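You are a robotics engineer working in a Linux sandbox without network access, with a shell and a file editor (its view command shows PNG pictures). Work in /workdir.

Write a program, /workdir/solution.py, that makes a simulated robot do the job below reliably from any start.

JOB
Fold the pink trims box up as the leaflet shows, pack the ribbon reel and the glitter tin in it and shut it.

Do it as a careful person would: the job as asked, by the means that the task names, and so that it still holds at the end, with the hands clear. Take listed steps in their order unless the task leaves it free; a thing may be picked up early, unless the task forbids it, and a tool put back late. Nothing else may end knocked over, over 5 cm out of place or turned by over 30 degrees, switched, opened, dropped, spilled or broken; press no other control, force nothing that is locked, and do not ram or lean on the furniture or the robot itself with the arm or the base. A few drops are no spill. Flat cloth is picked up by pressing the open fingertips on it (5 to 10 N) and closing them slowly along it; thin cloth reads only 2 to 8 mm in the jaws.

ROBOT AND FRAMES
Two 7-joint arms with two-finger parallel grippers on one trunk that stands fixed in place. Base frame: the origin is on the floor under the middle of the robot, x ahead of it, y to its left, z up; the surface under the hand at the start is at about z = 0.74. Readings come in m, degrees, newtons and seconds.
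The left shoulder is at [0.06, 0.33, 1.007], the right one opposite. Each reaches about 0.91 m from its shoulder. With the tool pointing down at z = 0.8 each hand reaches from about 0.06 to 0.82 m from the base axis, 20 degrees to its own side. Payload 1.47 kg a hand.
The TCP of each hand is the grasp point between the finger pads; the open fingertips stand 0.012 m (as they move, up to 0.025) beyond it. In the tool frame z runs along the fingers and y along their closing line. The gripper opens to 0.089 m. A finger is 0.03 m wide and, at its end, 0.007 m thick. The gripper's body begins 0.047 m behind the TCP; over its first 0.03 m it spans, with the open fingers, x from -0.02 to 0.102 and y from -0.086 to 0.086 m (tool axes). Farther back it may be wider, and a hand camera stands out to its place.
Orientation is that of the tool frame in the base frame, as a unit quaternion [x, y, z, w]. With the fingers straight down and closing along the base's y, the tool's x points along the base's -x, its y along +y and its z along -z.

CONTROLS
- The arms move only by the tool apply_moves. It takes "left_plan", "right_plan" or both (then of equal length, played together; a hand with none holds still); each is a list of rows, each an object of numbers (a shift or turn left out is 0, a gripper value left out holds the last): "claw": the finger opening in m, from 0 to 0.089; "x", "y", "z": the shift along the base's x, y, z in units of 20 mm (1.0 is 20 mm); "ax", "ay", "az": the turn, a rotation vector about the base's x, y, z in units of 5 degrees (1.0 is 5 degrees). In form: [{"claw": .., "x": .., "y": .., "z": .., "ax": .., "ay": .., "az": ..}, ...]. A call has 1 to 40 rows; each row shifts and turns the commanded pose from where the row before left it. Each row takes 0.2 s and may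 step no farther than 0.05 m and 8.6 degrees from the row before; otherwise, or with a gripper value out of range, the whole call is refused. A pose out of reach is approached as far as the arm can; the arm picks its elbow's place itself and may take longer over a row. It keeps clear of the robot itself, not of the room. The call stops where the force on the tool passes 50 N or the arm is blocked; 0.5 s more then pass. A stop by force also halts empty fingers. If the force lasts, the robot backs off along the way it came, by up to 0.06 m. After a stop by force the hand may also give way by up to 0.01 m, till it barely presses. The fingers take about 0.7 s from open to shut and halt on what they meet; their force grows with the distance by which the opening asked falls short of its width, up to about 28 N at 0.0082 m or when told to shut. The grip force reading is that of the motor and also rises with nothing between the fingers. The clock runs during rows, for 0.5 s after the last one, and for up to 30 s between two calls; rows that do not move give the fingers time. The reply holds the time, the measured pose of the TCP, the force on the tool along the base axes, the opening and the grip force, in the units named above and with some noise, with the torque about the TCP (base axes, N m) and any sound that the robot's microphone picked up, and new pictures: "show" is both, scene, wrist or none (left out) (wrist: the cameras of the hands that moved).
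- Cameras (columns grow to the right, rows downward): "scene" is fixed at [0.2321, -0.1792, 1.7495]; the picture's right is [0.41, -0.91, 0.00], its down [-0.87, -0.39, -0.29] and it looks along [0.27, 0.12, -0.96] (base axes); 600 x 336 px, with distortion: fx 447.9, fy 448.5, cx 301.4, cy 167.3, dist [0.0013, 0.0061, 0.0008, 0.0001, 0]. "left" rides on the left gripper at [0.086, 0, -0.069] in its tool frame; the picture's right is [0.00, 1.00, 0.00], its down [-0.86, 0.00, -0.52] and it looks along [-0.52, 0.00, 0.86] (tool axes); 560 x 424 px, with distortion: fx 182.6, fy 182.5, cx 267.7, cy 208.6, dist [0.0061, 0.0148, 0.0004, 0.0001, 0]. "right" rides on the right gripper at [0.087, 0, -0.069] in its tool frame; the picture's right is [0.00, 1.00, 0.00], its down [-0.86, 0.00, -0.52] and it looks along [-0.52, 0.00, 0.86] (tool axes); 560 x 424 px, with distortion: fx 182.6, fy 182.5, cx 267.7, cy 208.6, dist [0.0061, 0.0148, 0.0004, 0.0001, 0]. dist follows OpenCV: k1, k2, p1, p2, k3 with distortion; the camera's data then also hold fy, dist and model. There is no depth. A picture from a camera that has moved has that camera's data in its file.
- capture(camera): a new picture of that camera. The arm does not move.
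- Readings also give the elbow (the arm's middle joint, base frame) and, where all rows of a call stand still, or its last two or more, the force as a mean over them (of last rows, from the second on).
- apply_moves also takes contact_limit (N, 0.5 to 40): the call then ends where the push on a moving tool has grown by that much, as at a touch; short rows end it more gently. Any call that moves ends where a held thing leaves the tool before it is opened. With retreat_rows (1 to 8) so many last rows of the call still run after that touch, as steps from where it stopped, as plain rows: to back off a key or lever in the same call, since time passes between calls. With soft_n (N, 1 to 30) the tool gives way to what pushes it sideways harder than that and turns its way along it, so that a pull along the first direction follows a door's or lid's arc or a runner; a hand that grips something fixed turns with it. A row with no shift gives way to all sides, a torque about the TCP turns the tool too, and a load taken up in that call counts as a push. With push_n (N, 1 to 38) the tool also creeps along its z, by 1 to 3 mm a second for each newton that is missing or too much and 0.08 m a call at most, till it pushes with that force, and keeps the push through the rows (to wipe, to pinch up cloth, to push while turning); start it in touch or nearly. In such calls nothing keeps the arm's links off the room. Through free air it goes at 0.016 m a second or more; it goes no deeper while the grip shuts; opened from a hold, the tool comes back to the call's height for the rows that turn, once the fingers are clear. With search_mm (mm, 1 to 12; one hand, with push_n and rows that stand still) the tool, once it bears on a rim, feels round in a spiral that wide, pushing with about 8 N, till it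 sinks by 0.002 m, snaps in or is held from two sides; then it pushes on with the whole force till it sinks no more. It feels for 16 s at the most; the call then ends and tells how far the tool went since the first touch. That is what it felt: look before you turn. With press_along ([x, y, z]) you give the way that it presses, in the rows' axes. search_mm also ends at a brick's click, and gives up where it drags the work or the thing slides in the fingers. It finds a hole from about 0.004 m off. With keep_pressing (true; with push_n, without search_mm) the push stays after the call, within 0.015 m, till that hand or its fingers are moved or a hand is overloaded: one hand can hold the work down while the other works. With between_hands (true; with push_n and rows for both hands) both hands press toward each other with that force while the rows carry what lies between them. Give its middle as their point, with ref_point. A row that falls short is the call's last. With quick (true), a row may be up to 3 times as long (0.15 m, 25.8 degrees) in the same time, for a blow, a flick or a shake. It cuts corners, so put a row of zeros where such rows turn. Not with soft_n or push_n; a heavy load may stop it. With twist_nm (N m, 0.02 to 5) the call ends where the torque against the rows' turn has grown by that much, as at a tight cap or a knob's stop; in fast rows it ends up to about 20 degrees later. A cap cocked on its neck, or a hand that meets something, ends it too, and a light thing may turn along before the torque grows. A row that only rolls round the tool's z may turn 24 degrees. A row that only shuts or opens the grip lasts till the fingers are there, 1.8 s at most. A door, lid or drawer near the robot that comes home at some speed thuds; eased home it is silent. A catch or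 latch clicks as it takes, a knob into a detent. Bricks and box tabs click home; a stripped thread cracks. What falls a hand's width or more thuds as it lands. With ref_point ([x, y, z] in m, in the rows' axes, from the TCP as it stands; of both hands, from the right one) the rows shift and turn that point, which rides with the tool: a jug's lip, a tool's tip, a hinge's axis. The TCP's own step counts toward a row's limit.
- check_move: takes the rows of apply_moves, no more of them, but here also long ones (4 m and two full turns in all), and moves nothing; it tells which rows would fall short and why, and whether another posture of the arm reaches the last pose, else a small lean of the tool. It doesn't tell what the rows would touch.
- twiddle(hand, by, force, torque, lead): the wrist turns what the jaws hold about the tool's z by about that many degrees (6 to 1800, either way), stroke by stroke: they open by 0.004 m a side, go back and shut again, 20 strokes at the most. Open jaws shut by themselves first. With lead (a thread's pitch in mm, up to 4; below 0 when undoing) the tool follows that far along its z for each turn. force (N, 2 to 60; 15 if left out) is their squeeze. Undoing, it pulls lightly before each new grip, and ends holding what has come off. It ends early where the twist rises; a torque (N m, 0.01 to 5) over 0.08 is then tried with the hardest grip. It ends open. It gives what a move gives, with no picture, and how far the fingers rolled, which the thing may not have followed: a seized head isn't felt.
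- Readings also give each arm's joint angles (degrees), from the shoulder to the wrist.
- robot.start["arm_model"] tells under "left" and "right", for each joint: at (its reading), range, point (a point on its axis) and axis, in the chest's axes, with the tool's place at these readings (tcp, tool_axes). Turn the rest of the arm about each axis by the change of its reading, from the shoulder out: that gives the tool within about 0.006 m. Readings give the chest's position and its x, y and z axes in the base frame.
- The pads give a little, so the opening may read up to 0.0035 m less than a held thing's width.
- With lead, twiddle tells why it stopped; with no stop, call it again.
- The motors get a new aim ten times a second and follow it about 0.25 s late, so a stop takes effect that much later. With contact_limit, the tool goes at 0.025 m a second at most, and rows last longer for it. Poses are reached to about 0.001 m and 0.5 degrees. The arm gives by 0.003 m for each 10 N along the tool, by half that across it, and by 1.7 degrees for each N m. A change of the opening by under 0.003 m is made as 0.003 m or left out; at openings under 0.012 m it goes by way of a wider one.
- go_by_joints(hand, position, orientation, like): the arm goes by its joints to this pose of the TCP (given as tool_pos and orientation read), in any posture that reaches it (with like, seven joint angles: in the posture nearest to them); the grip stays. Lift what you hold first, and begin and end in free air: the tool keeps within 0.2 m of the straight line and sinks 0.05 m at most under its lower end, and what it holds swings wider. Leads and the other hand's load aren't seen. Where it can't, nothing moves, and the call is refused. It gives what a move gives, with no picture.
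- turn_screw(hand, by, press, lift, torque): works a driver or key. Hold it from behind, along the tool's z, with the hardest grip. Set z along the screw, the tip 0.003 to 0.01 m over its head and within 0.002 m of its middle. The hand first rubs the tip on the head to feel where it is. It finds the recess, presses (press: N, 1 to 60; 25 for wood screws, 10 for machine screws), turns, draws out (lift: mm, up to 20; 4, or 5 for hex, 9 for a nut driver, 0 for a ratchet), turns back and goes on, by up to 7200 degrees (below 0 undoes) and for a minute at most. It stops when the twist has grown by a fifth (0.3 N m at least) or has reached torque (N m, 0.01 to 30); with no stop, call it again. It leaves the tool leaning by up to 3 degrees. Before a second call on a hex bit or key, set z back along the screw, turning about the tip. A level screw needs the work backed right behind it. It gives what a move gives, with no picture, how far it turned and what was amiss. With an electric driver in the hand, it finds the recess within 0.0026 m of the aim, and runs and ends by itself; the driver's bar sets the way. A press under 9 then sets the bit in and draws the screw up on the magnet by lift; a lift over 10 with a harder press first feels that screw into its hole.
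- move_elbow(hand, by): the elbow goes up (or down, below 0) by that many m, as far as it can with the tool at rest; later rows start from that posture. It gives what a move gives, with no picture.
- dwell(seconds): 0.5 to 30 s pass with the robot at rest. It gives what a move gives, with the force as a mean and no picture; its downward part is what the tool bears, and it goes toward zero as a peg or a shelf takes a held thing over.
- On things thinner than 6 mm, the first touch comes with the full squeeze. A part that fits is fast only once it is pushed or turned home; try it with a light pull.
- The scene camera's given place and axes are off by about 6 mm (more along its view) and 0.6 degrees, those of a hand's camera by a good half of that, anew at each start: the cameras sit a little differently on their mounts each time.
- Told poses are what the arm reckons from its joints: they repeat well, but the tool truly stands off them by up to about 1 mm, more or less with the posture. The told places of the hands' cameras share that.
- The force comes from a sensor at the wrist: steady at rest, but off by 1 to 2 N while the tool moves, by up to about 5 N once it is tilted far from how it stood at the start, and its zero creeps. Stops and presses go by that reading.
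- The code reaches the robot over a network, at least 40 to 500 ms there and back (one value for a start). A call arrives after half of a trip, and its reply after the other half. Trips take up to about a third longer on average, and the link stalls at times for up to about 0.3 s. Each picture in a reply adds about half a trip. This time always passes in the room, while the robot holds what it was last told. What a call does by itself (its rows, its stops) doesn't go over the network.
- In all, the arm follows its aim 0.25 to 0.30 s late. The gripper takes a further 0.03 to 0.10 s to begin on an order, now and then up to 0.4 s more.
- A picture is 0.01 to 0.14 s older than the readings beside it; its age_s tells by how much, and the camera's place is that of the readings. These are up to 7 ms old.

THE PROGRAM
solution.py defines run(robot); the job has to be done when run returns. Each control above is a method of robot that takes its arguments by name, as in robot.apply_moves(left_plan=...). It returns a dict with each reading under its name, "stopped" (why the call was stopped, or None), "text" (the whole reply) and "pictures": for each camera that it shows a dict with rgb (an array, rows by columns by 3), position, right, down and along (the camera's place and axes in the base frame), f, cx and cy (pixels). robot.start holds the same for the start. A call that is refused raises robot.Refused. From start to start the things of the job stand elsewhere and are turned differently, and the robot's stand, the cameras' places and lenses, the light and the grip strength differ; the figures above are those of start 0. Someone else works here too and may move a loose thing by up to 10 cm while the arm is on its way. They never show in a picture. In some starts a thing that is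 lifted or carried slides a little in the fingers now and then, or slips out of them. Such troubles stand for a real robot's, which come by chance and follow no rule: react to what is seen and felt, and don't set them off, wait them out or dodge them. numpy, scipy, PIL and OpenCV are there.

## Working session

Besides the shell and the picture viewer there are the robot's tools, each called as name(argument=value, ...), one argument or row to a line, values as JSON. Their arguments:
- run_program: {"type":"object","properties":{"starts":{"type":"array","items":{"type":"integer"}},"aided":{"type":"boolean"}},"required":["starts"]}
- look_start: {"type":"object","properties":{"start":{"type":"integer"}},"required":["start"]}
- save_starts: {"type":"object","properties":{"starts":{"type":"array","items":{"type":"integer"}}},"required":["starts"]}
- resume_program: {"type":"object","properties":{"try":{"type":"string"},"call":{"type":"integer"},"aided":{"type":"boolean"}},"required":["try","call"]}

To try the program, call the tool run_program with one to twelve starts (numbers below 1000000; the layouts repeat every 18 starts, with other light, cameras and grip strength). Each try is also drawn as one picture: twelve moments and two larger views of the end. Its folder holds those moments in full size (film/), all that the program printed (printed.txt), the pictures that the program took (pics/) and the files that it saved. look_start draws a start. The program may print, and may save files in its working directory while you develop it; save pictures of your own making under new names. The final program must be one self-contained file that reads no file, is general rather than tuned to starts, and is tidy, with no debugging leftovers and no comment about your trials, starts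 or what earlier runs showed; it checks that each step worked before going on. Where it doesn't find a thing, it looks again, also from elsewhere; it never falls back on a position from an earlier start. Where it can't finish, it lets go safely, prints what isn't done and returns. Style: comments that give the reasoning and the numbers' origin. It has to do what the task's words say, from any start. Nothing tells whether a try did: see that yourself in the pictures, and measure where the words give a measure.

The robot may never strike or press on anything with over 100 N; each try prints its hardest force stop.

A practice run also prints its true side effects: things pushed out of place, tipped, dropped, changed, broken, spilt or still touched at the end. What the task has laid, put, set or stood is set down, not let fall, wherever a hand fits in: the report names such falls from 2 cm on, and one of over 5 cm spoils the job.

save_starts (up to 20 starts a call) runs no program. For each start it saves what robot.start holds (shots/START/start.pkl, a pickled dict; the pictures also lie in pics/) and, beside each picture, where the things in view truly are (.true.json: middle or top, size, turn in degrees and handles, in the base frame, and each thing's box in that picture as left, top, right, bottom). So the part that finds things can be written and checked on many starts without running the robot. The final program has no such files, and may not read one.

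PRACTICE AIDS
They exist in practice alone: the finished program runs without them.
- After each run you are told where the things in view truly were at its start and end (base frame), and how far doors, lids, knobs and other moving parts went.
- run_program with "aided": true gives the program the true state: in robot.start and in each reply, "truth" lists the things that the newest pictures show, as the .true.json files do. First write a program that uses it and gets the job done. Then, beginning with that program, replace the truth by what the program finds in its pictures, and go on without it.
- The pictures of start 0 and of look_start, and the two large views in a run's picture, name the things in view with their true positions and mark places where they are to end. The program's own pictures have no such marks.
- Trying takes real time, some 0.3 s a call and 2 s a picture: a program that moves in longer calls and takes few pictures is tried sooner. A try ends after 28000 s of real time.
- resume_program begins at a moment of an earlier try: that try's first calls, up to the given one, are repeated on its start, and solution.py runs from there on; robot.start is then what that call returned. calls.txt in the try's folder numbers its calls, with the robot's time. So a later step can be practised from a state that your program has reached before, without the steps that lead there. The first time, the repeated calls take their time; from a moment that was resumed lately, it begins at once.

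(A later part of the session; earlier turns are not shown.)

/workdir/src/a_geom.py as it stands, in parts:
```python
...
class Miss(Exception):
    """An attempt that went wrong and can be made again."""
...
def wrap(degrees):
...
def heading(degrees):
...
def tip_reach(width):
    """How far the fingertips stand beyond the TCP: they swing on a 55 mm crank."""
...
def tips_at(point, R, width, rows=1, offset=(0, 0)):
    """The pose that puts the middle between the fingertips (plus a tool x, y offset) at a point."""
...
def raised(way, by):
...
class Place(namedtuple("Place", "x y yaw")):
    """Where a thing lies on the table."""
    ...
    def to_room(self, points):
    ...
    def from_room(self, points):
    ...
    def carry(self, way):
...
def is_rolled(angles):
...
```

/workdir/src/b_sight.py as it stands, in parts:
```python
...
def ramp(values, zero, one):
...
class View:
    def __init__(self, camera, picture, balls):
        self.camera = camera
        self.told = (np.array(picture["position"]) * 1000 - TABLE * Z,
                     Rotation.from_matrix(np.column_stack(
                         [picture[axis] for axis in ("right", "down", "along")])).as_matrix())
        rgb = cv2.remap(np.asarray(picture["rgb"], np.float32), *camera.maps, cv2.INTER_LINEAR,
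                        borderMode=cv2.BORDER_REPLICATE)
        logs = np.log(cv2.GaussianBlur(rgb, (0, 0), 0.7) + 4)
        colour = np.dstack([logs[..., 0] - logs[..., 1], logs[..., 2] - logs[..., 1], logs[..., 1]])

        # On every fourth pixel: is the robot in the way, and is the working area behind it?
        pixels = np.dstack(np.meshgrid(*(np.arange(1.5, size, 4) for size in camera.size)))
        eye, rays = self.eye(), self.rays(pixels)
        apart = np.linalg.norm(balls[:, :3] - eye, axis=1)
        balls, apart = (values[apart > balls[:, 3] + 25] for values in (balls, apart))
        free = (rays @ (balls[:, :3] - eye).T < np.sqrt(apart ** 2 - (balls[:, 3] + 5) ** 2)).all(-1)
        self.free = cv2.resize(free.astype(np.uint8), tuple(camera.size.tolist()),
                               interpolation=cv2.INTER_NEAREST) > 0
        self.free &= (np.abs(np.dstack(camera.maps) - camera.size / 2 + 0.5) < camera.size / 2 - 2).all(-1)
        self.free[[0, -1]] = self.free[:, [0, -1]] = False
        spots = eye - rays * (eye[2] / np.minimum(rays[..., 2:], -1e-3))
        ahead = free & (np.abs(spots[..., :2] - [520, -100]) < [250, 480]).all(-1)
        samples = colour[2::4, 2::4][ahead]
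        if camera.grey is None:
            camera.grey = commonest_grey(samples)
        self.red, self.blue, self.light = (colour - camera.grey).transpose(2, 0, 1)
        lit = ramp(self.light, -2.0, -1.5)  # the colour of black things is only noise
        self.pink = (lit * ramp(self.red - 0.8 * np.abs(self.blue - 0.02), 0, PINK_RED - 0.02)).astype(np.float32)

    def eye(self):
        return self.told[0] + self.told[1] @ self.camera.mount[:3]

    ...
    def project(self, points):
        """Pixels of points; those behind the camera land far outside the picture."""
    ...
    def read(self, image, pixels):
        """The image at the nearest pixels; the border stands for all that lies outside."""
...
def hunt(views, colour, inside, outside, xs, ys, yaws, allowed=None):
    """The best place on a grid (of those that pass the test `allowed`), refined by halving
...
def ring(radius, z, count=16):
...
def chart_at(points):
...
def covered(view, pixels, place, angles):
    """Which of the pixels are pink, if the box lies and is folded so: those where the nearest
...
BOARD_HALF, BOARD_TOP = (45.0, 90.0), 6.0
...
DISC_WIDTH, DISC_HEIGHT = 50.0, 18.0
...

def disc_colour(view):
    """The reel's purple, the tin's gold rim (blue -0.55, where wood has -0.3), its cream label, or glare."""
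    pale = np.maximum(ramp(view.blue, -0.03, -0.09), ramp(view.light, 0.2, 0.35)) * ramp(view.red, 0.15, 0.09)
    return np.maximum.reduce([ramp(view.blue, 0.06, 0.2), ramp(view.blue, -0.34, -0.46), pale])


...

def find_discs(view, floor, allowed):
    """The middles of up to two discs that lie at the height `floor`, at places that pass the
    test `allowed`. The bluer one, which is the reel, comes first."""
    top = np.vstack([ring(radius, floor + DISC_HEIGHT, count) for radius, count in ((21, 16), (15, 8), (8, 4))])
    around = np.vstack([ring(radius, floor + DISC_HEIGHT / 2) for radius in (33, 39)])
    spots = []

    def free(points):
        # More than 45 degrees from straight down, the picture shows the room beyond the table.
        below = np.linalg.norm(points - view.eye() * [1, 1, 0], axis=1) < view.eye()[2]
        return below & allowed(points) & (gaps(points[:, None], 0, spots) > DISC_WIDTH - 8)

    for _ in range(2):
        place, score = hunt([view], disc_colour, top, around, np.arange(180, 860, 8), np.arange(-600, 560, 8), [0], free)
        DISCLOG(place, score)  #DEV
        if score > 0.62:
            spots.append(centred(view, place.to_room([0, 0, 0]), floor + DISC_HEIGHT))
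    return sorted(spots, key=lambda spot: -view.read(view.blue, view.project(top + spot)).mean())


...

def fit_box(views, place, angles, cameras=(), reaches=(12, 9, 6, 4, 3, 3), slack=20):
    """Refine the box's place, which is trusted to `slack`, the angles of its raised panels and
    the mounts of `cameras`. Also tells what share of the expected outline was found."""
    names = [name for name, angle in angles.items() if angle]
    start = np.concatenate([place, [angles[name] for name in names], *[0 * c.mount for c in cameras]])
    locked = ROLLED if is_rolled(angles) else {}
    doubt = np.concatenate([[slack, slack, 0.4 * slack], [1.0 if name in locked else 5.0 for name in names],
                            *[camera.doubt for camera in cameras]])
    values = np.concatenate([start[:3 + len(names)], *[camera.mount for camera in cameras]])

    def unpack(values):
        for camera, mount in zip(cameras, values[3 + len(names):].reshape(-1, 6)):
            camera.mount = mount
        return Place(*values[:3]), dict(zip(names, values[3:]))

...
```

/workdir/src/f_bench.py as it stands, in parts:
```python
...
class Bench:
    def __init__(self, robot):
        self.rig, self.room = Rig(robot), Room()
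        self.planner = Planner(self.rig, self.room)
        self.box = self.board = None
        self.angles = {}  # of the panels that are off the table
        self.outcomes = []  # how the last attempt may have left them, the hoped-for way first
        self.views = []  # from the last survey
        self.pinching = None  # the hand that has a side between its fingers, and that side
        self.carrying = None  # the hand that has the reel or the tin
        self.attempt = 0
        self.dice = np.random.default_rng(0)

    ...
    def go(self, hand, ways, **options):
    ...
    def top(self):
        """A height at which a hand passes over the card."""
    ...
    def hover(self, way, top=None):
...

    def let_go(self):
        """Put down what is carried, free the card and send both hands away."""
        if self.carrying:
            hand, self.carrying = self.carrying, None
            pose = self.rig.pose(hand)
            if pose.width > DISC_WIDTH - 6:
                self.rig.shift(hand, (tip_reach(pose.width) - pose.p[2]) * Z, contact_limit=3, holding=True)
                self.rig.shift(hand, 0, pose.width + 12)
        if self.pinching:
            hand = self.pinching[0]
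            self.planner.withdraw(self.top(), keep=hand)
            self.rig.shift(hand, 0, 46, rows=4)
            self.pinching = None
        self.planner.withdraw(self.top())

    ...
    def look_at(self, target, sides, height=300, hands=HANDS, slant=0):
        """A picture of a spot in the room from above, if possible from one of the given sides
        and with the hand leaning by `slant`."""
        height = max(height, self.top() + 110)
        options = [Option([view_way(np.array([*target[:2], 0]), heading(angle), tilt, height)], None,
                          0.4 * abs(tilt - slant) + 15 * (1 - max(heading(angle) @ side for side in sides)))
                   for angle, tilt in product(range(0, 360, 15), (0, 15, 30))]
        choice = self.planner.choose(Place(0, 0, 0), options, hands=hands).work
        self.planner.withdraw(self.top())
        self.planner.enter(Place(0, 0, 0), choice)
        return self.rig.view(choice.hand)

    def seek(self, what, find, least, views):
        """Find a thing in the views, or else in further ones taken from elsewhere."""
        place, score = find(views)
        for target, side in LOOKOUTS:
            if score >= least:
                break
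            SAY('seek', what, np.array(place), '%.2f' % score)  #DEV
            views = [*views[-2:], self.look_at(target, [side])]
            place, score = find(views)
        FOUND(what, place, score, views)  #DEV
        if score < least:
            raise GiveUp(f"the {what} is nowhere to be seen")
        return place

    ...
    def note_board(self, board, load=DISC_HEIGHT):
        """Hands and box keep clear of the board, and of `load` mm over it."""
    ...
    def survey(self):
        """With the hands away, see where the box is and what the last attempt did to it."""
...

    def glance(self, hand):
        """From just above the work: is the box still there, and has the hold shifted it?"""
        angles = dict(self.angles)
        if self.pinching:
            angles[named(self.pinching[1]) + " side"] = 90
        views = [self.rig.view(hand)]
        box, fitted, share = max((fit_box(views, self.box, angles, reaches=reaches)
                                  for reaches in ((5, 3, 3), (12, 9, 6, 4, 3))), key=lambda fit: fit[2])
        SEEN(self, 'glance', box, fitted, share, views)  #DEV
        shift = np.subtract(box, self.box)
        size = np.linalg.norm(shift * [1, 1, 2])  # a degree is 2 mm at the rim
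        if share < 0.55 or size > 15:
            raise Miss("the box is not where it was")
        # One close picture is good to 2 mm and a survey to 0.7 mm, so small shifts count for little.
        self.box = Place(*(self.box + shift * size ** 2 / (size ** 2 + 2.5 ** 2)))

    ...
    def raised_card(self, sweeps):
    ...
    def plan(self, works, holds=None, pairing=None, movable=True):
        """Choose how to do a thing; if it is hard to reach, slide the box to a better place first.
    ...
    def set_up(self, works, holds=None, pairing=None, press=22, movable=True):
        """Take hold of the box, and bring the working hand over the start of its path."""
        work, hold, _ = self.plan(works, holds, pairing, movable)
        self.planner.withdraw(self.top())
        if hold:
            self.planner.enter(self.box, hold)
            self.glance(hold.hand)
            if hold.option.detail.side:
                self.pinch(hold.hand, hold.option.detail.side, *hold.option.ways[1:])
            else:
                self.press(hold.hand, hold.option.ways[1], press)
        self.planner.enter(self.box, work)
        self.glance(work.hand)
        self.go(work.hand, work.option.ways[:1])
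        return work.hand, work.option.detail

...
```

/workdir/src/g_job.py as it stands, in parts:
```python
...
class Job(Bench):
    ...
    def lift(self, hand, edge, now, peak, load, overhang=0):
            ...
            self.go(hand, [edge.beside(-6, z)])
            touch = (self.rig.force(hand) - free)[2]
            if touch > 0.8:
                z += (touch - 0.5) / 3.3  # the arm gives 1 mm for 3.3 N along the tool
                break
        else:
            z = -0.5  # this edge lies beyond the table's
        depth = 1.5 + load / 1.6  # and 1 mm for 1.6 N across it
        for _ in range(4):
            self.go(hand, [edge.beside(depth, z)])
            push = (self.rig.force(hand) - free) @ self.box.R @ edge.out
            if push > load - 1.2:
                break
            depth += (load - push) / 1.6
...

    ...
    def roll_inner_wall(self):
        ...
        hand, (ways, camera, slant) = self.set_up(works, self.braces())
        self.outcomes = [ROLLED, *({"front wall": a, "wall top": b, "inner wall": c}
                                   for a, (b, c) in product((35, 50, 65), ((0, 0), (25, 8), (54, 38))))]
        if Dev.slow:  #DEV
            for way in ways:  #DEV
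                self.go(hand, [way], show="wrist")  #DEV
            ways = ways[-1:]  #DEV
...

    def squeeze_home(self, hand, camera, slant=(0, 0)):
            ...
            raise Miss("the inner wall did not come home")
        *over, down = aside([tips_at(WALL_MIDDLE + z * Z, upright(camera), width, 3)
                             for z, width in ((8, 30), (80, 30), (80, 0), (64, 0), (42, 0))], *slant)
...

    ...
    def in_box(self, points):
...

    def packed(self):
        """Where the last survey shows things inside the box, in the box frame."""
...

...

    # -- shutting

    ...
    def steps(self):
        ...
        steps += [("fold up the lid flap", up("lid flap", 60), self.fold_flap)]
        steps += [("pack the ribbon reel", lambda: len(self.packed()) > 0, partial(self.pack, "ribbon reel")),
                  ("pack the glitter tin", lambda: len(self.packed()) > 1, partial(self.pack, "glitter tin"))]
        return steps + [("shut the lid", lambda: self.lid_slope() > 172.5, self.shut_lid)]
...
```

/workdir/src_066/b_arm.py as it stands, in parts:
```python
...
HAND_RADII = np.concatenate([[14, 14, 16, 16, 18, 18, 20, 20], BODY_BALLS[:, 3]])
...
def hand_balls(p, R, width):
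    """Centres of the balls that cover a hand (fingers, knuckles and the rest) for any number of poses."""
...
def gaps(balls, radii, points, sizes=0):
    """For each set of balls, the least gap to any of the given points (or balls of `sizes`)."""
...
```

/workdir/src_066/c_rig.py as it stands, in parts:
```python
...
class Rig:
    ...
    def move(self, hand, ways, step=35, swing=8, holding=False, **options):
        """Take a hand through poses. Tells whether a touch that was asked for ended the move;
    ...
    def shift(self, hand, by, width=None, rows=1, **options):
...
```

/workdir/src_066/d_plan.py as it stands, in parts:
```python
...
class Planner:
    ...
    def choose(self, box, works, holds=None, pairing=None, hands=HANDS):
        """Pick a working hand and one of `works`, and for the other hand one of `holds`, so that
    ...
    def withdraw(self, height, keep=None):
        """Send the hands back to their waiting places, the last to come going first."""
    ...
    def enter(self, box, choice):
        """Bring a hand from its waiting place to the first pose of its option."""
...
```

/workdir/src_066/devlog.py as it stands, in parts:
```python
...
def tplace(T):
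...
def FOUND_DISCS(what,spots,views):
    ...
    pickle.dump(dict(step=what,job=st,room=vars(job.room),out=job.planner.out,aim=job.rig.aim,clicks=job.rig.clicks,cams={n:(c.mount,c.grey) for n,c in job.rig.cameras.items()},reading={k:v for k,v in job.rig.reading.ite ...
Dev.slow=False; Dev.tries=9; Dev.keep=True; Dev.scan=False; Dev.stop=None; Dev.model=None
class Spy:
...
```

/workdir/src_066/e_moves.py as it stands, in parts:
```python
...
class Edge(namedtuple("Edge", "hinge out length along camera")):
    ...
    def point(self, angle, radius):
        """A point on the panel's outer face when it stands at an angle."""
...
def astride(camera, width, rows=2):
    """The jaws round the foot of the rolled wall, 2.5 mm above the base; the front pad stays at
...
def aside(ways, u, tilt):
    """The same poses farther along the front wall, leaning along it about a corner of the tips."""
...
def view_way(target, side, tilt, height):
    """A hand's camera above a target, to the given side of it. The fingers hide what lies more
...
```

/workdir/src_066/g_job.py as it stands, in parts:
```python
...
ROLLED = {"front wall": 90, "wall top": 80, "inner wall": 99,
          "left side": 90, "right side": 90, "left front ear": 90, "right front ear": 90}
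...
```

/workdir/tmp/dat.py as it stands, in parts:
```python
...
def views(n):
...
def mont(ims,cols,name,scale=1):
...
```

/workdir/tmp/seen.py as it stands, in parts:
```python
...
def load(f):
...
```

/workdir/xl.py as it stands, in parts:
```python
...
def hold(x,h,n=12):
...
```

```bash
cd /workdir && for s in 221 223 224 227 231; do echo "== $s"; awk '/pack the ribbon/,/shut the lid/' runs/069_start$s/dev.txt | grep -E "=====|FAULT|discs|MISS|seek" | sed 's/real.*//' | cut -c1-90 | head -24; done; cat tmp/v5.py tmp/v6.py
```

```text
== 221
#434 ===== pack the ribbon reel 0 
#434 discs packed 0  0.04:NONE(485,-194) 0.04:NONE(485,-194)
#437 discs loose 2  0.93:reel~1.5 0.77:tin~3.7
#441 discs close 1  0.88:reel~1.9
#444 FAULT drop 0.09
#447 MISS the held thing left the tool
#453 discs packed 0  0.05:NONE(431,-25) 0.05:NONE(431,-25)
#453 ===== pack the ribbon reel 1 
#453 discs packed 0  0.05:NONE(431,-25) 0.05:NONE(431,-25)
#456 discs loose 2  0.92:reel~1.9 0.86:tin~1.1
#460 discs close 1  0.85:reel~1.2
#474 discs packed 1  1.00:reel~0.7 0.04:NONE(427,-28)
#474 discs packed 1  1.00:reel~0.7 0.04:NONE(427,-28)
#474 ===== pack the glitter tin 0 
#474 FAULT box [30.  44.8  5.5]
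#474 discs packed 1  1.00:reel~0.7 0.05:NONE(405,-34)
#478 discs loose 1  0.80:tin~3.2 0.37:NONE(274,240)
#482 discs close 1  0.86:tin~4.9
#487 MISS the box is not where it was
#498 discs packed 1  0.98:reel~0.4 0.54:tin~5.0
#498 ===== pack the glitter tin 1 
#498 discs packed 1  0.98:reel~0.4 0.54:tin~5.0
#501 discs loose 0  0.45:NONE(274,240) 0.45:NONE(274,240)
#501 seek glitter tin [] 0.00
== 223
#392 ===== pack the ribbon reel 0 
#392 discs packed 0  0.06:NONE(543,-74) 0.06:NONE(543,-74)
#395 discs loose 2  0.93:reel~0.7 0.84:tin~3.1
#399 discs close 1  0.93:reel~0.5
#402 FAULT drop 0.25
#405 MISS the held thing left the tool
#410 discs packed 0  0.05:NONE(517,-1) 0.05:NONE(517,-1)
#410 ===== pack the ribbon reel 1 
#410 discs packed 0  0.05:NONE(517,-1) 0.05:NONE(517,-1)
#413 discs loose 2  0.74:reel~0.8 0.74:tin~3.7
#417 discs close 1  0.93:reel~2.0
#431 discs packed 1  1.00:reel~0.6 0.05:NONE(517,-3)
#431 discs packed 1  1.00:reel~0.6 0.05:NONE(517,-3)
#431 ===== pack the glitter tin 0 
#431 FAULT box [-39.   76.6   2.5]
#431 discs packed 1  0.71:tin~7.4 0.33:NONE(445,39)
#435 discs loose 2  0.99:reel~2.5 0.84:tin~3.3
#439 discs close 1  1.00:reel~1.7
#444 MISS the box is not where it was
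#455 discs packed 0  0.05:NONE(550,-106) 0.05:NONE(550,-106)
#455 ===== pack the glitter tin 1 
#455 discs packed 0  0.05:NONE(550,-106) 0.05:NONE(550,-106)
#458 discs loose 1  0.86:tin~6.2 0.27:reel~5.8
#462 discs close 1  0.89:tin~2.2
== 224
#370 ===== pack the ribbon reel 0 
#370 FAULT box [ 88.3 -20.3  -4.9]
#370 discs packed 0  0.09:NONE(518,3) 0.09:NONE(518,3)
#373 discs loose 2  0.88:tin~3.6 0.75:reel~0.3
#377 discs close 1  0.98:reel~1.1
#382 MISS the box is not where it was
#393 discs packed 0  0.39:reel~2.8 0.39:reel~2.8
#393 ===== pack the ribbon reel 1 
#393 discs packed 0  0.39:reel~2.8 0.39:reel~2.8
#396 discs loose 1  0.87:tin~3.1 0.40:NONE(238,405)
#400 discs close 1  0.86:tin~3.6
#405 MISS the box is not where it was
#413 discs packed 1  0.86:tin~2.7 0.31:reel~4.4
#413 discs packed 1  0.86:tin~2.7 0.31:reel~4.4
#413 ===== pack the glitter tin 0 
#413 discs packed 1  0.86:tin~2.7 0.31:reel~4.4
#416 discs loose 0  0.34:NONE(230,399) 0.34:NONE(230,399)
#416 seek glitter tin [] 0.00
#419 discs loose 0  0.32:NONE(608,-330) 0.32:NONE(608,-330)
#419 seek glitter tin [] 0.00
#422 discs loose 0  0.26:NONE(291,165) 0.26:NONE(291,165)
#422 seek glitter tin [] 0.00
#426 discs loose 0  0.47:NONE(682,29) 0.47:NONE(682,29)
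#426 seek glitter tin [] 0.00
== 227
#391 ===== pack the ribbon reel 0 
#391 discs packed 0  0.06:NONE(609,-123) 0.06:NONE(609,-123)
#394 discs loose 2  0.97:reel~0.9 0.81:tin~4.0
#398 discs close 1  0.88:reel~1.6
#401 FAULT drop 0.73
#404 MISS the held thing left the tool
#409 discs packed 1  0.95:reel~3.3 0.05:NONE(625,-83)
#409 discs packed 1  0.95:reel~3.3 0.05:NONE(625,-83)
#409 ===== pack the glitter tin 0 
#409 FAULT box [ 16.9 -62.2   8.7]
#409 discs packed 0  0.38:reel~13.3 0.38:reel~13.3
#413 discs loose 2  1.00:reel~1.1 0.80:tin~4.3
#417 discs close 0  0.36:reel~1.4 0.36:reel~1.4
#417 MISS the glitter tin is not where it was
#421 seek box [567.  -14.7 160.9] 0.69
#428 discs packed 0  0.37:reel~1.0 0.37:reel~1.0
#428 ===== pack the glitter tin 1 
#428 discs packed 0  0.37:reel~1.0 0.37:reel~1.0
#431 discs loose 1  0.86:tin~3.4 0.33:NONE(335,49)
#435 discs close 1  0.93:tin~2.3
#449 discs packed 1  0.93:reel~1.7 0.05:NONE(609,-124)
#449 ===== pack the glitter tin 2 
#449 discs packed 1  0.93:reel~1.7 0.05:NONE(609,-124)
#452 discs loose 0  0.33:NONE(338,50) 0.33:NONE(338,50)
== 231
#341 ===== pack the ribbon reel 0 
#341 discs packed 0  0.06:NONE(581,-67) 0.06:NONE(581,-67)
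#344 discs loose 2  0.94:reel~1.7 0.86:tin~2.7
#348 discs close 1  0.91:reel~5.3
#351 FAULT drop 0.76
#354 MISS the held thing left the tool
#359 discs packed 0  0.43:reel~1.8 0.43:reel~1.8
#359 ===== pack the ribbon reel 1 
#359 discs packed 0  0.43:reel~1.8 0.43:reel~1.8
#362 discs loose 1  0.86:tin~3.7 0.33:NONE(607,400)
#366 discs close 1  0.88:tin~2.3
#380 discs packed 1  0.84:tin~3.6 0.27:reel~15.1
#380 discs packed 1  0.84:tin~3.6 0.27:reel~15.1
#380 ===== pack the glitter tin 0 
#380 discs packed 1  0.84:tin~3.6 0.27:reel~15.1
#384 discs loose 0  0.27:NONE(444,134) 0.27:NONE(444,134)
#384 seek glitter tin [] 0.00
#387 discs loose 0  0.42:NONE(269,-25) 0.42:NONE(269,-25)
#387 seek glitter tin [] 0.00
#390 discs loose 0  0.46:NONE(265,8) 0.46:NONE(265,8)
#390 seek glitter tin [] 0.00
#393 discs loose 0  0.47:NONE(725,98) 0.47:NONE(725,98)
#393 seek glitter tin [] 0.00
#396 discs loose 0  0.49:NONE(724,99) 0.49:NONE(724,99)
from seen import *
ims=[]
for r,n in [a.split(':') for a in sys.argv[1:]]:
    d=load([f for f in glob.glob('/workdir/runs/%s/seen/%03d_*'%(r,int(n))) if 'survey' not in f][0]); w=d['VS'][-1]
    im=cv2.remap(w.rgb,*w.camera.maps,cv2.INTER_LINEAR); im[~w.free]=im[~w.free]//2+np.uint8([0,0,90])
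    find_discs(w,6,lambda p:p[:,0]>0)
    for p,s in DISCS[-2:]: cv2.polylines(im,[w.project(ring(33,20)+[p.x,p.y,0]).astype(np.int32)],True,(0,255,0))
    ims+=[im[:300],(disc_colour(w)*255).astype(np.uint8)[:300]]
mont(ims,2,'m.png',0.9)
from seen import *
ims=[]
for a in sys.argv[1:]:
    r,n=a.split(':'); f=[f for f in glob.glob('/workdir/runs/%s/seen/%03d_*'%(r,int(n))) if 'discs' not in f][0]; d=load(f)
    ang={n:q['now'] for n,q in d['T'].items() if n in PANELS and 'now' in q}; A={**d['angles'],**ang}
    for w in d['VS']:
        im=overlay(w,d['B'],A,k=1); ims.append(cv2.resize(im,(560,424)) if w.name=='scene' else im)
mont(ims,3,'m.png',0.9)
```

```bash
cd /workdir/tmp && cat > v7.py <<'E'
from seen import *
ims=[]
for r,n in [a.split(':') for a in sys.argv[1:]]:
    d=load([f for f in glob.glob('/workdir/runs/%s/seen/%03d_*'%(r,int(n))) if 'survey' not in f][0]); w=d['VS'][-1]
    im=cv2.remap(w.rgb,*w.camera.maps,cv2.INTER_LINEAR)
    c=np.clip(w.project(d['B'].to_room([0,0,20])).astype(int),[90,90],[470,334]); cut=lambda a:cv2.resize(a[c[1]-90:c[1]+90,c[0]-90:c[0]+90],None,fx=1.7,fy=1.7,interpolation=cv2.INTER_CUBIC)
    ims+=[cut(im),cut((disc_colour(w)*255).astype(np.uint8))]
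    print(r,n,'eye',d['B'].from_room(w.eye()),[(k,d['B'].from_room(np.array(d['T'][k]['centre'])*1000-[0,0,740]),d['T'][k].get('tilt')) for k in('ribbon reel','glitter tin') if k in d['T']])
mont(ims,4,'m.png',1)
E
python v7.py 069_start227:409 069_start227:428 069_start227:449 069_start231:359 069_start231:380 069_start224:393 069_start224:413 069_start221:498
```

```text
069_start227 409 eye [-86.1  42.9 307.3] [('ribbon reel', array([53. , -2.3, 12. ]), 180), ('glitter tin', array([ 112.3, -148.8,   14. ]), 0)]
069_start227 428 eye [-82.4  10.7 307.7] [('ribbon reel', array([53. , -2.3, 12. ]), 180), ('glitter tin', array([ 112.3, -148.8,   14. ]), 0)]
069_start227 449 eye [-85.9  41.2 307.8] [('ribbon reel', array([53. , -2.3, 12. ]), 180), ('glitter tin', array([36.8,  1.4, 29. ]), 0)]
069_start231 359 eye [-79.2  53.1 297.9] [('ribbon reel', array([20.2,  1.6, 12. ]), 180), ('glitter tin', array([  36.6, -153.4,   14. ]), 0)]
069_start231 380 eye [-81.7  52.4 297.7] [('ribbon reel', array([19.2,  1.6, 12. ]), 180), ('glitter tin', array([36.2,  2.6, 29. ]), 0)]
069_start224 393 eye [-81.6  63.8 301.4] [('ribbon reel', array([-10.5,  11.2,  12. ]), 180), ('glitter tin', array([  20.6, -232.4,   14. ]), 0)]
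069_start224 413 eye [-82.5  53.  301.9] [('ribbon reel', array([-11.5,  11.6,  12. ]), 180), ('glitter tin', array([36.7, -2.3, 11. ]), 0)]
069_start221 498 eye [ 73.3  46.  298.6] [('ribbon reel', array([35.7,  1.7, 12. ]), 0), ('glitter tin', array([-31.5,  54. ,  27. ]), 84)]
```

View /workdir/tmp/m.png

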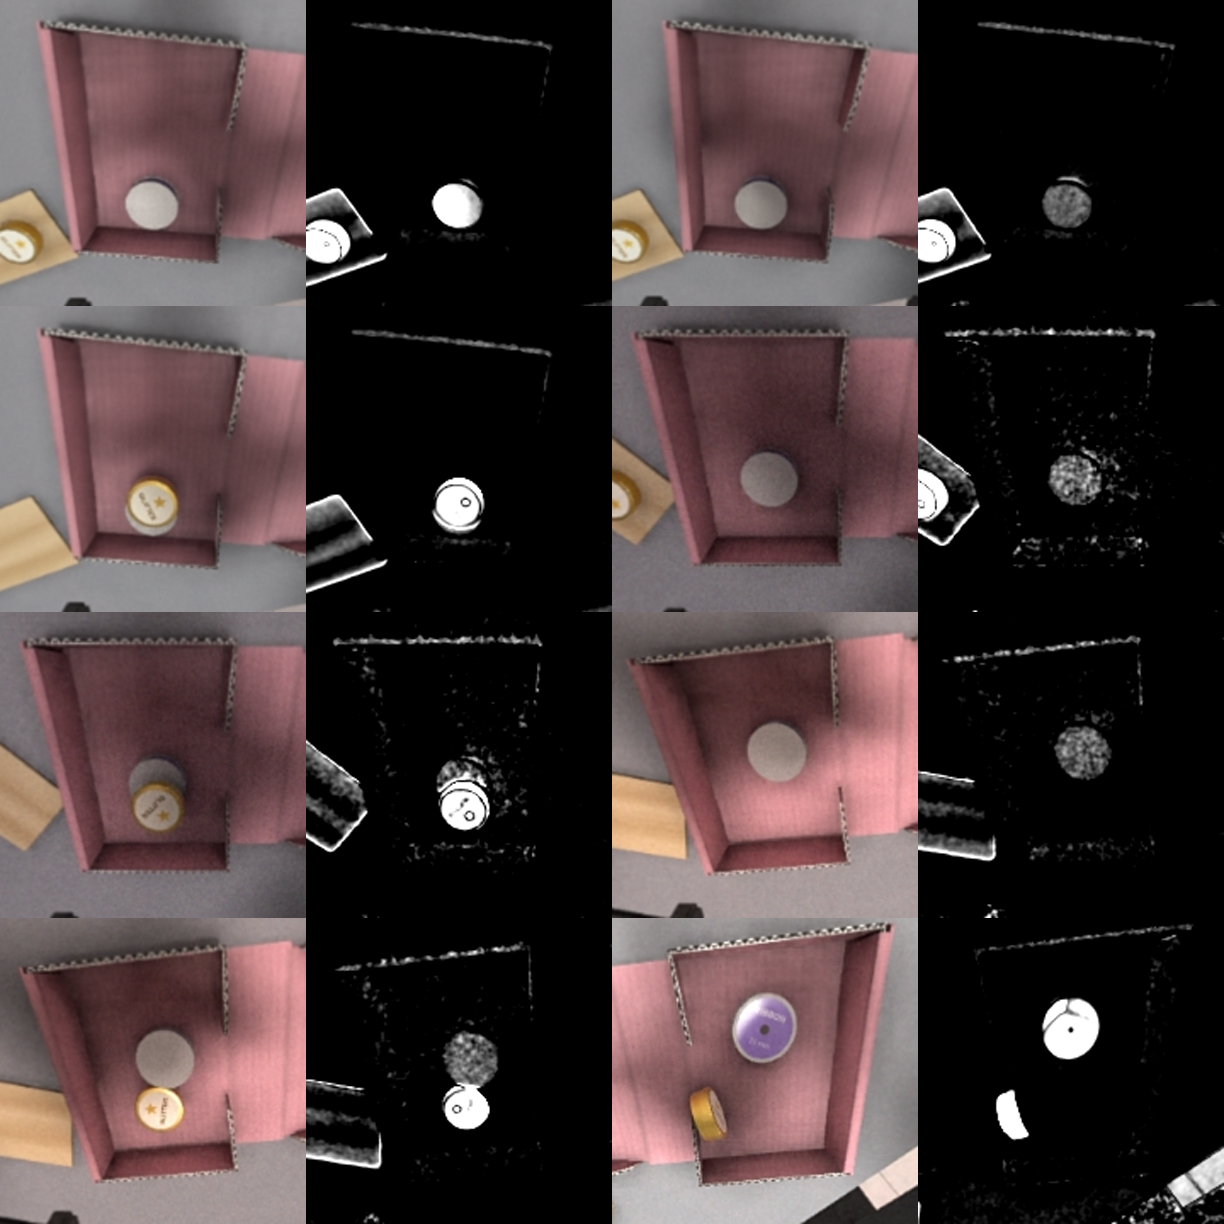

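```bash
cd /workdir && for r in runs/063_* runs/066_* runs/069_*; do awk '/roll the inner/,/fold up the right lid/' $r/dev.txt | grep -E "tip\[.*-6[0-9.]* +[0-9.]+ *\].* w[0-9]+ FW=.*box" | grep -v click | sed -E 's/.* (w[0-9]+) FW.*/\1/' | tr '\n' ' '; echo -n "| "; done; echo
python - <<'E'
p='/workdir/src/f_bench.py'; s=open(p).read()
old=s[s.index('    def let_go(self):'):s.index('        if self.pinching:\n            hand = self.pinching[0]')]
new='''    def put_down(self):
        """Take what is carried to the place meant for it, and lower it until it touches."""
        hand, over = self.carrying
        pose = self.rig.pose(hand)
        if pose.width > DISC_WIDTH - 6:
            self.rig.move(hand, [raised(over, max(0, pose.p[2] - over.p[2])), over], holding=True)
            self.rig.shift(hand, (tip_reach(pose.width) - over.p[2]) * Z, contact_limit=3, holding=True)
            self.rig.shift(hand, 0, pose.width + 12)
        self.carrying = None

    def let_go(self):
        """Put down what is carried, free the card and send both hands away."""
        if self.carrying:
            self.put_down()
'''
s=s.replace(old,new)
s=s.replace("# the hand that has the reel or the tin","# the hand that has the reel or the tin, and a pose over a place for it\n        self.stowed = []  # where in the box things have been set down")
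old=s[s.index("        options = [Option([view_way("):s.index("    def seek(")]
new='''        options = [Option([view_way(np.array([*target[:2], 0]), heading(angle), tilt, height)], angle,
                          0.4 * abs(tilt - slant) + 15 * (1 - max(heading(angle) @ side for side in sides)))
                   for angle, tilt in product(range(0, 360, 15), (0, 15, 30))]
        for tries_left in (2, 1, 0):
            choice = self.planner.choose(Place(0, 0, 0), options, hands=hands).work
            self.planner.withdraw(self.top())
            try:
                self.planner.enter(Place(0, 0, 0), choice)
                return self.rig.view(choice.hand)
            except Miss:
                if not (choice and tries_left):
                    raise
                # The robot's own guard may refuse a pose close to its body; so look from elsewhere.
                options = [option for option in options if abs(wrap(option.detail - choice.option.detail)) > 40]

'''
s=s.replace(old,new)
s=s.replace('''    def glance(self, hand):
        """From just above the work: is the box still there, and has the hold shifted it?"""''','''    def glance(self, hand, ignore=9):
        """From just above the work: is the box still there? One close picture may be off by up to
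        8 mm where raised card fills it, so shifts below `ignore` are put down to the picture."""''')
s=s.replace('''        # One close picture is good to 2 mm and a survey to 0.7 mm, so small shifts count for little.
        self.box = Place(*(self.box + shift * size ** 2 / (size ** 2 + 2.5 ** 2)))''','''        if size > ignore:
            # As a rule such a picture is good to 2 mm and a survey to 1, so small shifts count for little.
            self.box = Place(*(self.box + shift * size ** 2 / (size ** 2 + 2.5 ** 2)))''')
s=s.replace('''        self.glance(work.hand)
''','''        # A press shifts the box by up to 6 mm. A pinch does not; but once the walls are locked,
        # the close picture of the lid is the better one.
        refine = hold and (not hold.option.detail.side or is_rolled(self.angles))
        self.glance(work.hand, 0 if refine else 9)
''')
open(p,'w').write(s)

p='/workdir/src/b_sight.py'; s=open(p).read()
s=s.replace('''def fit_box(views, place, angles, cameras=(), reaches=(12, 9, 6, 4, 3, 3), slack=20):
    """Refine the box's place, which is trusted to `slack`, the angles of its raised panels and
    the mounts of `cameras`. Also tells what share of the expected outline was found."""''','''def fit_box(views, place, angles, cameras=(), reaches=(12, 9, 6, 4, 3, 3)):
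    """Refine the box's place, the angles of its raised panels and the mounts of `cameras`.
    Also tells what share of the expected outline was found."""''')
s=s.replace("[[slack, slack, 0.4 * slack], [1.0","[[20, 20, 8], [1.0")
s=s.replace('''def disc_colour(view):
    """The reel's purple, the tin's gold rim (blue -0.55, where wood has -0.3), its cream label, or glare."""
    pale = np.maximum(ramp(view.blue, -0.03, -0.09), ramp(view.light, 0.2, 0.35)) * ramp(view.red, 0.15, 0.09)
    return np.maximum.reduce([ramp(view.blue, 0.06, 0.2), ramp(view.blue, -0.34, -0.46), pale])
''','''def disc_colour(place, angles, view):
    """The reel's purple, the tin's gold rim (blue -0.55, where wood has -0.3), its cream label, or
    glare. Before the card, anything that is not pink will do: the reel's underside is plain."""
    pale = np.maximum(ramp(view.blue, -0.03, -0.09), ramp(view.light, 0.2, 0.35)) * ramp(view.red, 0.15, 0.09)
    card = view.spread(covered(view, view.coarse, place, angles))
    return np.maximum.reduce([ramp(view.blue, 0.06, 0.2), ramp(view.blue, -0.34, -0.46), pale, card * (1 - view.pink)])
''')
s=s.replace('''        pixels = np.dstack(np.meshgrid(*(np.arange(1.5, size, 4) for size in camera.size)))
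        eye, rays = self.eye(), self.rays(pixels)''','''        self.coarse = np.dstack(np.meshgrid(*(np.arange(1.5, size, 4) for size in camera.size)))
        eye, rays = self.eye(), self.rays(self.coarse)''')
s=s.replace('''        self.free = cv2.resize(free.astype(np.uint8), tuple(camera.size.tolist()),
                               interpolation=cv2.INTER_NEAREST) > 0
''','''        self.free = self.spread(free)
''')
s=s.replace('''    def eye(self):''','''    def spread(self, mask):
        """A mask on every fourth pixel, brought to the picture's size."""
        return cv2.resize(mask.astype(np.uint8), tuple(self.camera.size.tolist()), interpolation=cv2.INTER_NEAREST) > 0

    def eye(self):''')
s=s.replace('''def find_discs(view, floor, allowed):
    """The middles of up to two discs that lie at the height `floor`, at places that pass the
    test `allowed`. The bluer one, which is the reel, comes first."""''','''def find_discs(view, box, angles, floor, allowed, least=0.62):
    """The middles of up to two discs that lie at the height `floor`, at places that pass the
    test `allowed`. The bluer one, which is the reel, comes first."""''')
s=s.replace('''    spots = []

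    def free(points):''','''    colour, spots = disc_colour(box, angles, view), []

    def free(points):''')
s=s.replace("hunt([view], disc_colour, top, around, np.arange(180, 860, 8), np.arange(-600, 560, 8), [0], free)","hunt([view], lambda _: colour, top, around,\n                            np.arange(180, 860, 8), np.arange(-600, 560, 8), [0], free)")
s=s.replace("if score > 0.62:","if score > least:")
s=s.replace("def disc_colour(place, angles, view):","def disc_colour(view, box, angles):").replace("covered(view, view.coarse, place, angles)","covered(view, view.coarse, box, angles)").replace("disc_colour(box, angles, view)","disc_colour(view, box, angles)")
open(p,'w').write(s)

p='/workdir/src/g_job.py'; s=open(p).read()
old=s[s.index("    def packed(self):"):s.index("    # -- shutting")]
new='''    def contents(self):
        """Where the last survey shows things inside the box: those that were set down there, and
        those that were not and so have fallen in. One that stands on its edge scores only half."""
        if not self.views:  #DEV
            self.survey()  #DEV
        spots = find_discs(self.views[-1], self.box, self.angles, CARD, self.in_box, 0.35)
        FOUND_DISCS('packed', spots, self.views[-1:])  #DEV
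        spots = self.box.from_room(np.reshape(spots, (-1, 3)))
        set_down = gaps(spots[:, None], 0, self.stowed) < 20
        return spots[set_down], spots[~set_down]

    def floor_at(self, spot):
        """The height of what a thing lies on at a spot."""
        if (np.abs(self.board.from_room(spot)[:2]) < np.add(BOARD_HALF, 20)).all():
            return BOARD_TOP
        return CARD if chart_at(self.box.from_room(spot)) else 0

    def outside(self, views):
        """The next thing to be packed, and how many there are left."""
        spots = find_discs(views[-1], self.box, self.angles, BOARD_TOP, lambda points: ~self.in_box(points))
        FOUND_DISCS('loose', spots, views[-1:])  #DEV
        return spots and spots[0], len(spots)

    def pack(self, name):
        """A thing that has fallen into the box is taken up again and set down properly, unless
        the fingers keep failing to get round it there."""
        packed, fallen = self.contents()
        if len(fallen) and self.attempt > 3:
            self.stowed.append(fallen[0])
        elif len(fallen):
            self.stow(name, self.box.to_room(fallen[0]), np.vstack([packed, fallen[1:]]), DISC_WIDTH + 16)
        else:
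            spot = self.seek(name, self.outside, 1, [self.look_at(self.board, [U, -U], 260)])
            self.note_board(self.board, 0)
            self.stow(name, spot, packed, DISC_WIDTH + 26)

    def stow(self, name, spot, others, wide):
        """Take a thing from a spot in the room and set it down in the box, beside the `others`."""
        def gripping(point, R, width):
            """The fingertips come to 3 mm above the thing's foot as they close on it."""
            return tips_at(point + 3 * Z, R, DISC_WIDTH)._replace(width=width)

        floor = self.floor_at(spot)
        source = self.box.from_room(spot + floor * Z)
        # The far half is filled first, so that nothing is carried over what lies in the box already.
        goals = np.array([(np.copysign(1, source[0]) * u, 2, CARD) for u in (-36, 36, -56, 56)])
        goal = goals[np.minimum(gaps(goals[:, None], 0, others), DISC_WIDTH + 12).argmax()]
        tight, loose = DISC_WIDTH - 11, DISC_WIDTH + 14
        solid = np.vstack([self.raised_card([]), *(ring(DISC_WIDTH / 2, DISC_HEIGHT) + each for each in others)])
        options = []
        for R in map(upright, map(heading, range(0, 360, 30))):
            take, put = gripping(source, R, wide), gripping(goal, R, loose)
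            gap = gaps(hand_balls(*zip(take[:3], put[:3])), HAND_RADII, solid).min()
            # In the box there is most room for fingers that close from front to back.
            options.append(Option([take, self.hover(put), put], R, 8 * abs(R[1, 0]) + max(0, 10 - 3 * gap)))
        work = self.plan(options, movable=False).work
        self.planner.withdraw(self.top())
        self.planner.enter(self.box, work)
        hand, R = work.hand, work.option.detail
        view = self.rig.view(hand)
        spots = find_discs(view, self.box, self.angles, floor, lambda points: np.linalg.norm(points - spot, axis=1) < 20)
        FOUND_DISCS('close', spots, [view])  #DEV
        if spots:
            source = self.box.from_room(spots[0] + floor * Z)
        elif self.attempt % 2 == 0:  # seen there a second time, it is only hidden from here
            raise Miss(f"the {name} is not where it was")

        self.go(hand, [raised(gripping(source, R, wide), 30 if wide > 70 else 60)])
        if self.go(hand, [gripping(source, R, wide)], contact_limit=5):
            raise Miss("the fingers met something on their way down")
        self.rig.shift(hand, 0, tight)
        if abs(self.rig.pose(hand).width - DISC_WIDTH) > 6:
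            self.rig.shift(hand, 0, wide)
            raise Miss(f"the fingers did not close on the {name}")
        # The thing may slide in the grip, by 15 mm before it would be out. Until the box has been
        # seen under it, the place for it is where it came from.
        self.carrying = hand, self.box.carry(raised(gripping(source, R, tight), 16))
        self.go(hand, [raised(gripping(point, R, tight), 16 + WALL_HEIGHT - point[2]) for point in (source, goal)],
                holding=True)
        self.glance(hand)
        self.carrying = hand, self.box.carry(raised(gripping(goal, R, tight), 16))
        self.put_down()
        self.stowed.append(goal)

'''
s=s.replace(old,new)
s=s.replace("len(self.packed()) > 0","len(self.contents()[0]) > 0").replace("len(self.packed()) > 1","len(self.contents()[0]) > 1")
open(p,'w').write(s)
E
```

```text
w9 | w9 | w9 | w9 | w9 | w9 | w9 | w10 | w9 | w9 | w9 | w9 | w9 | w10 | w11 | w9 | w9 | w9 | w20 w9 | w9 | w9 | w17 w9 | | w45 w9 | w9 | w39 w38 w37 w36 w10 | w9 | w9 | w40 w40 w39 w39 w48 w48 w48 w48 | w9 | w9 | w9 | w9 | w9 | 
```

```bash
cd /workdir && python - <<'E'
p='/workdir/src/g_job.py'; s=open(p).read()
s=s.replace("30 if wide > 70 else 60)])","WALL_HEIGHT)])")
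old=s[s.index("        for _ in range(4):\n            self.go(hand, aside([astride(camera, 27)"):s.index("        *over, down = aside(")]
new='''        for tries_left in (3, 2, 1, 0):
            self.go(hand, aside([astride(camera, 27), astride(camera, 0, 4)], *slant))
            self.rig.shift(hand, 0, 0, rows=6, show="wrist")
            width = self.rig.pose(hand).width
            if width < 3 * CARD + 4:
                break
            if width > 30 or not tries_left:  # that wide, the inner wall butts against the pad
                self.rig.shift(hand, 0, 70)
                raise Miss("the inner wall did not come home")
            self.go(hand, aside([astride(camera, 35, 4)], *slant))
'''
s=s.replace(old,new)
s=s.replace('''        self.outcomes = [ROLLED, *({"front wall": a, "wall top": b, "inner wall": c}
                                   for a, (b, c) in product((35, 50, 65), ((0, 0), (25, 8), (54, 38))))]
''','''        self.outcomes = [ROLLED, *({"front wall": a, "wall top": b, "inner wall": c}
                                   for a, (b, c) in product((35, 50, 65), ((0, 0), (25, 8), (54, 15), (54, 38))))]
        if Dev.offset is not None:  #DEV
            self.box = Place(*tplace(Dev.new).to_room(Dev.offset)[:2], tplace(Dev.new).yaw); SAY('OFFSET', Dev.offset)  #DEV
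''')
open(p,'w').write(s)
p='/workdir/src/devlog.py'; s=open(p).read()
s=s.replace("Dev.slow=False;","Dev.offset=None; Dev.slow=False;")
open(p,'w').write(s)
E
cat > solution.py <<'E'
import sys; sys.path.insert(0,'/workdir/src')
from g_job import *
Dev.tries=2; Dev.stop='wing'
Dev.resume=('069_start223',195)
import os
q=open('/workdir/tmp/queue').read().split('\n'); open('/workdir/tmp/queue','w').write('\n'.join(q[1:]))
Dev.offset=[*map(float,q[0].split()),0]
E
printf '0 -4\n0 -6\n0 4\n' > tmp/queue; python -c "
import sys; sys.path.insert(0,'src'); import g_job"; grep -n "def find_discs" -A3 src/b_sight.py; cat tmp/faults.py | grep -n find_discs
```

```text
245:def find_discs(view, box, angles, floor, allowed, least=0.62):
246-    """The middles of up to two discs that lie at the height `floor`, at places that pass the
247-    test `allowed`. The bluer one, which is the reel, comes first."""
248-    top = np.vstack([ring(radius, floor + DISC_HEIGHT, count) for radius, count in ((21, 16), (15, 8), (8, 4))])
18:_find=g_job.find_discs
19:def find_discs(view,floor,allowed):
24:g_job.find_discs=find_discs
```

resume_program(
  try="069_start223",
  call=195,
  aided=true,
)

```text
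start 223: the program ran to its end; ended at 493 s after 27 calls; force stops 0; side effects: none; picture: runs/070_start223/film.png
truly, at the start (base frame, m): pink trims box middle [0.526, -0.184, 0.741], turned -178.0 degrees; ribbon reel middle [0.478, 0.13, 0.755], turned 138.0 degrees; pink trims box inside top [0.526, -0.186, 0.743], turned -178.0 degrees; glitter tin middle [0.418, 0.063, 0.754], turned 138.0 degrees; pink trims box right side middle [0.408, -0.188, 0.741], turned to -0.0 degrees (shut 90.0, open 0.0); pink trims box right back ear middle [0.412, -0.286, 0.741], turned to 0.0 degrees (shut 90.0, open 0.0); pink trims box back wall middle [0.53, -0.282, 0.741], turned to -0.0 degrees (shut 90.0, open 0.0); pink trims box right front ear middle [0.405, -0.091, 0.741], turned to -0.0 degrees (shut 90.0, open 0.0); ribbon board middle [0.448, 0.096, 0.743], turned 138.0 degrees; pink trims box right lid wing middle [0.426, -0.382, 0.741], turned to 0.0 degrees (shut 90.0, open 0.0); pink trims box front wall middle [0.523, -0.086, 0.741], turned to -0.0 degrees (shut 90.0, open 0.0); pink trims box lid middle [0.533, -0.375, 0.741], turned to 0.0 degrees (shut 90.0, open 0.0); pink trims box wall top middle [0.522, -0.056, 0.741], turned to -0.0 degrees (shut 90.0, open 0.0); pink trims box inner wall middle [0.521, -0.027, 0.741], turned to -0.0 degrees (shut 90.0, open 0.0); pink trims box left side middle [0.644, -0.18, 0.741], turned to -0.0 degrees (shut 90.0, open 0.0); pink trims box left back ear middle [0.648, -0.277, 0.741], turned to 0.0 degrees (shut 90.0, open 0.0)
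truly, at the end (base frame, m): pink trims box middle [0.528, -0.185, 0.742], turned -178.0 degrees; ribbon reel middle [0.478, 0.13, 0.755], turned 138.0 degrees; pink trims box inside top [0.529, -0.187, 0.743], turned -178.0 degrees; glitter tin middle [0.418, 0.063, 0.754], turned 138.0 degrees; pink trims box right lid wing middle [0.427, -0.383, 0.742], turned to 0.3 degrees (shut 90.0, open 0.0); ribbon board middle [0.448, 0.096, 0.743], turned 138.0 degrees; pink trims box lid flap middle [0.537, -0.465, 0.741], turned to -0.0 degrees (shut 90.0, open 0.0); pink trims box lid middle [0.534, -0.377, 0.741], turned to 0.0 degrees (shut 90.0, open 0.0); pink trims box right back ear middle [0.468, -0.254, 0.769], turned to 92.6 degrees (shut 90.0, open 0.0)
truly, parts that move: pink trims box right side turns from 90 (shut) to 0 (open) degrees: -0 at the start, -0 to 129.6 on the way, 88.8 at the end; pink trims box right back ear turns from 90 (shut) to 0 (open) degrees: 0 at the start, 0 to 160.8 on the way, 92.6 at the end; pink trims box back wall turns from 90 (shut) to 0 (open) degrees: -0 at the start, -0.2 to 0.1 on the way, -0 at the end; pink trims box right front ear turns from 90 (shut) to 0 (open) degrees: -0 at the start, -0 to 137.2 on the way, 89.6 at the end; pink trims box right lid wing turns from 90 (shut) to 0 (open) degrees: 0 at the start, 0 to 0.3 on the way, 0.3 at the end; pink trims box front wall turns from 90 (shut) to 0 (open) degrees: -0 at the start, -0 to 89.9 on the way, 89.5 at the end; pink trims box lid turns from 90 (shut) to 0 (open) degrees: 0 at the start, -0.1 to 0.1 on the way, 0 at the end; pink trims box wall top turns from 90 (shut) to 0 (open) degrees: -0 at the start, -0 to 93.5 on the way, 80.2 at the end
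Stopped: dev stop. Not done: fold up the right lid wing; fold up the left lid wing; fold up the lid flap; pack the ribbon reel; pack the glitter tin; shut the lid.
```

resume_program(
  try="069_start223",
  call=195,
  aided=true,
)

```text
start 223: the program ran to its end; ended at 496 s after 27 calls; force stops 0; side effects: none; picture: runs/071_start223/film.png
truly, at the start (base frame, m): pink trims box middle [0.526, -0.184, 0.741], turned -178.0 degrees; ribbon reel middle [0.478, 0.13, 0.755], turned 138.0 degrees; pink trims box inside top [0.526, -0.186, 0.743], turned -178.0 degrees; glitter tin middle [0.418, 0.063, 0.754], turned 138.0 degrees; pink trims box right side middle [0.408, -0.188, 0.741], turned to -0.0 degrees (shut 90.0, open 0.0); pink trims box right back ear middle [0.412, -0.286, 0.741], turned to 0.0 degrees (shut 90.0, open 0.0); pink trims box back wall middle [0.53, -0.282, 0.741], turned to -0.0 degrees (shut 90.0, open 0.0); pink trims box right front ear middle [0.405, -0.091, 0.741], turned to -0.0 degrees (shut 90.0, open 0.0); ribbon board middle [0.448, 0.096, 0.743], turned 138.0 degrees; pink trims box right lid wing middle [0.426, -0.382, 0.741], turned to 0.0 degrees (shut 90.0, open 0.0); pink trims box front wall middle [0.523, -0.086, 0.741], turned to -0.0 degrees (shut 90.0, open 0.0); pink trims box lid middle [0.533, -0.375, 0.741], turned to 0.0 degrees (shut 90.0, open 0.0); pink trims box wall top middle [0.522, -0.056, 0.741], turned to -0.0 degrees (shut 90.0, open 0.0); pink trims box inner wall middle [0.521, -0.027, 0.741], turned to -0.0 degrees (shut 90.0, open 0.0); pink trims box left side middle [0.644, -0.18, 0.741], turned to -0.0 degrees (shut 90.0, open 0.0); pink trims box left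 back ear middle [0.648, -0.277, 0.741], turned to 0.0 degrees (shut 90.0, open 0.0)
truly, at the end (base frame, m): pink trims box middle [0.528, -0.185, 0.742], turned -179.0 degrees; ribbon reel middle [0.478, 0.13, 0.755], turned 138.0 degrees; pink trims box inside top [0.528, -0.187, 0.743], turned -179.0 degrees; glitter tin middle [0.418, 0.063, 0.754], turned 138.0 degrees; pink trims box right lid wing middle [0.426, -0.382, 0.742], turned to 0.3 degrees (shut 90.0, open 0.0); ribbon board middle [0.448, 0.096, 0.743], turned 138.0 degrees; pink trims box lid flap middle [0.535, -0.465, 0.742], turned to 0.0 degrees (shut 90.0, open 0.0); pink trims box lid middle [0.533, -0.376, 0.741], turned to 0.1 degrees (shut 90.0, open 0.0); pink trims box right back ear middle [0.467, -0.254, 0.769], turned to 92.6 degrees (shut 90.0, open 0.0)
truly, parts that move: pink trims box right side turns from 90 (shut) to 0 (open) degrees: -0 at the start, -0 to 90 on the way, 88.7 at the end; pink trims box right back ear turns from 90 (shut) to 0 (open) degrees: 0 at the start, 0 to 92.8 on the way, 92.6 at the end; pink trims box back wall turns from 90 (shut) to 0 (open) degrees: -0 at the start, -0.4 to -0 on the way, -0.2 at the end; pink trims box right front ear turns from 90 (shut) to 0 (open) degrees: -0 at the start, -0 to 89.6 on the way, 89.6 at the end; pink trims box right lid wing turns from 90 (shut) to 0 (open) degrees: 0 at the start, 0 to 0.3 on the way, 0.3 at the end; pink trims box front wall turns from 90 (shut) to 0 (open) degrees: -0 at the start, -0 to 89.9 on the way, 89.6 at the end; pink trims box lid turns from 90 (shut) to 0 (open) degrees: 0 at the start, 0 to 0.2 on the way, 0.1 at the end; pink trims box wall top turns from 90 (shut) to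 0 (open) degrees: -0 at the start, -0 to 97.1 on the way, 79.5 at the end
Stopped: dev stop. Not done: fold up the right lid wing; fold up the left lid wing; fold up the lid flap; pack the ribbon reel; pack the glitter tin; shut the lid.
```

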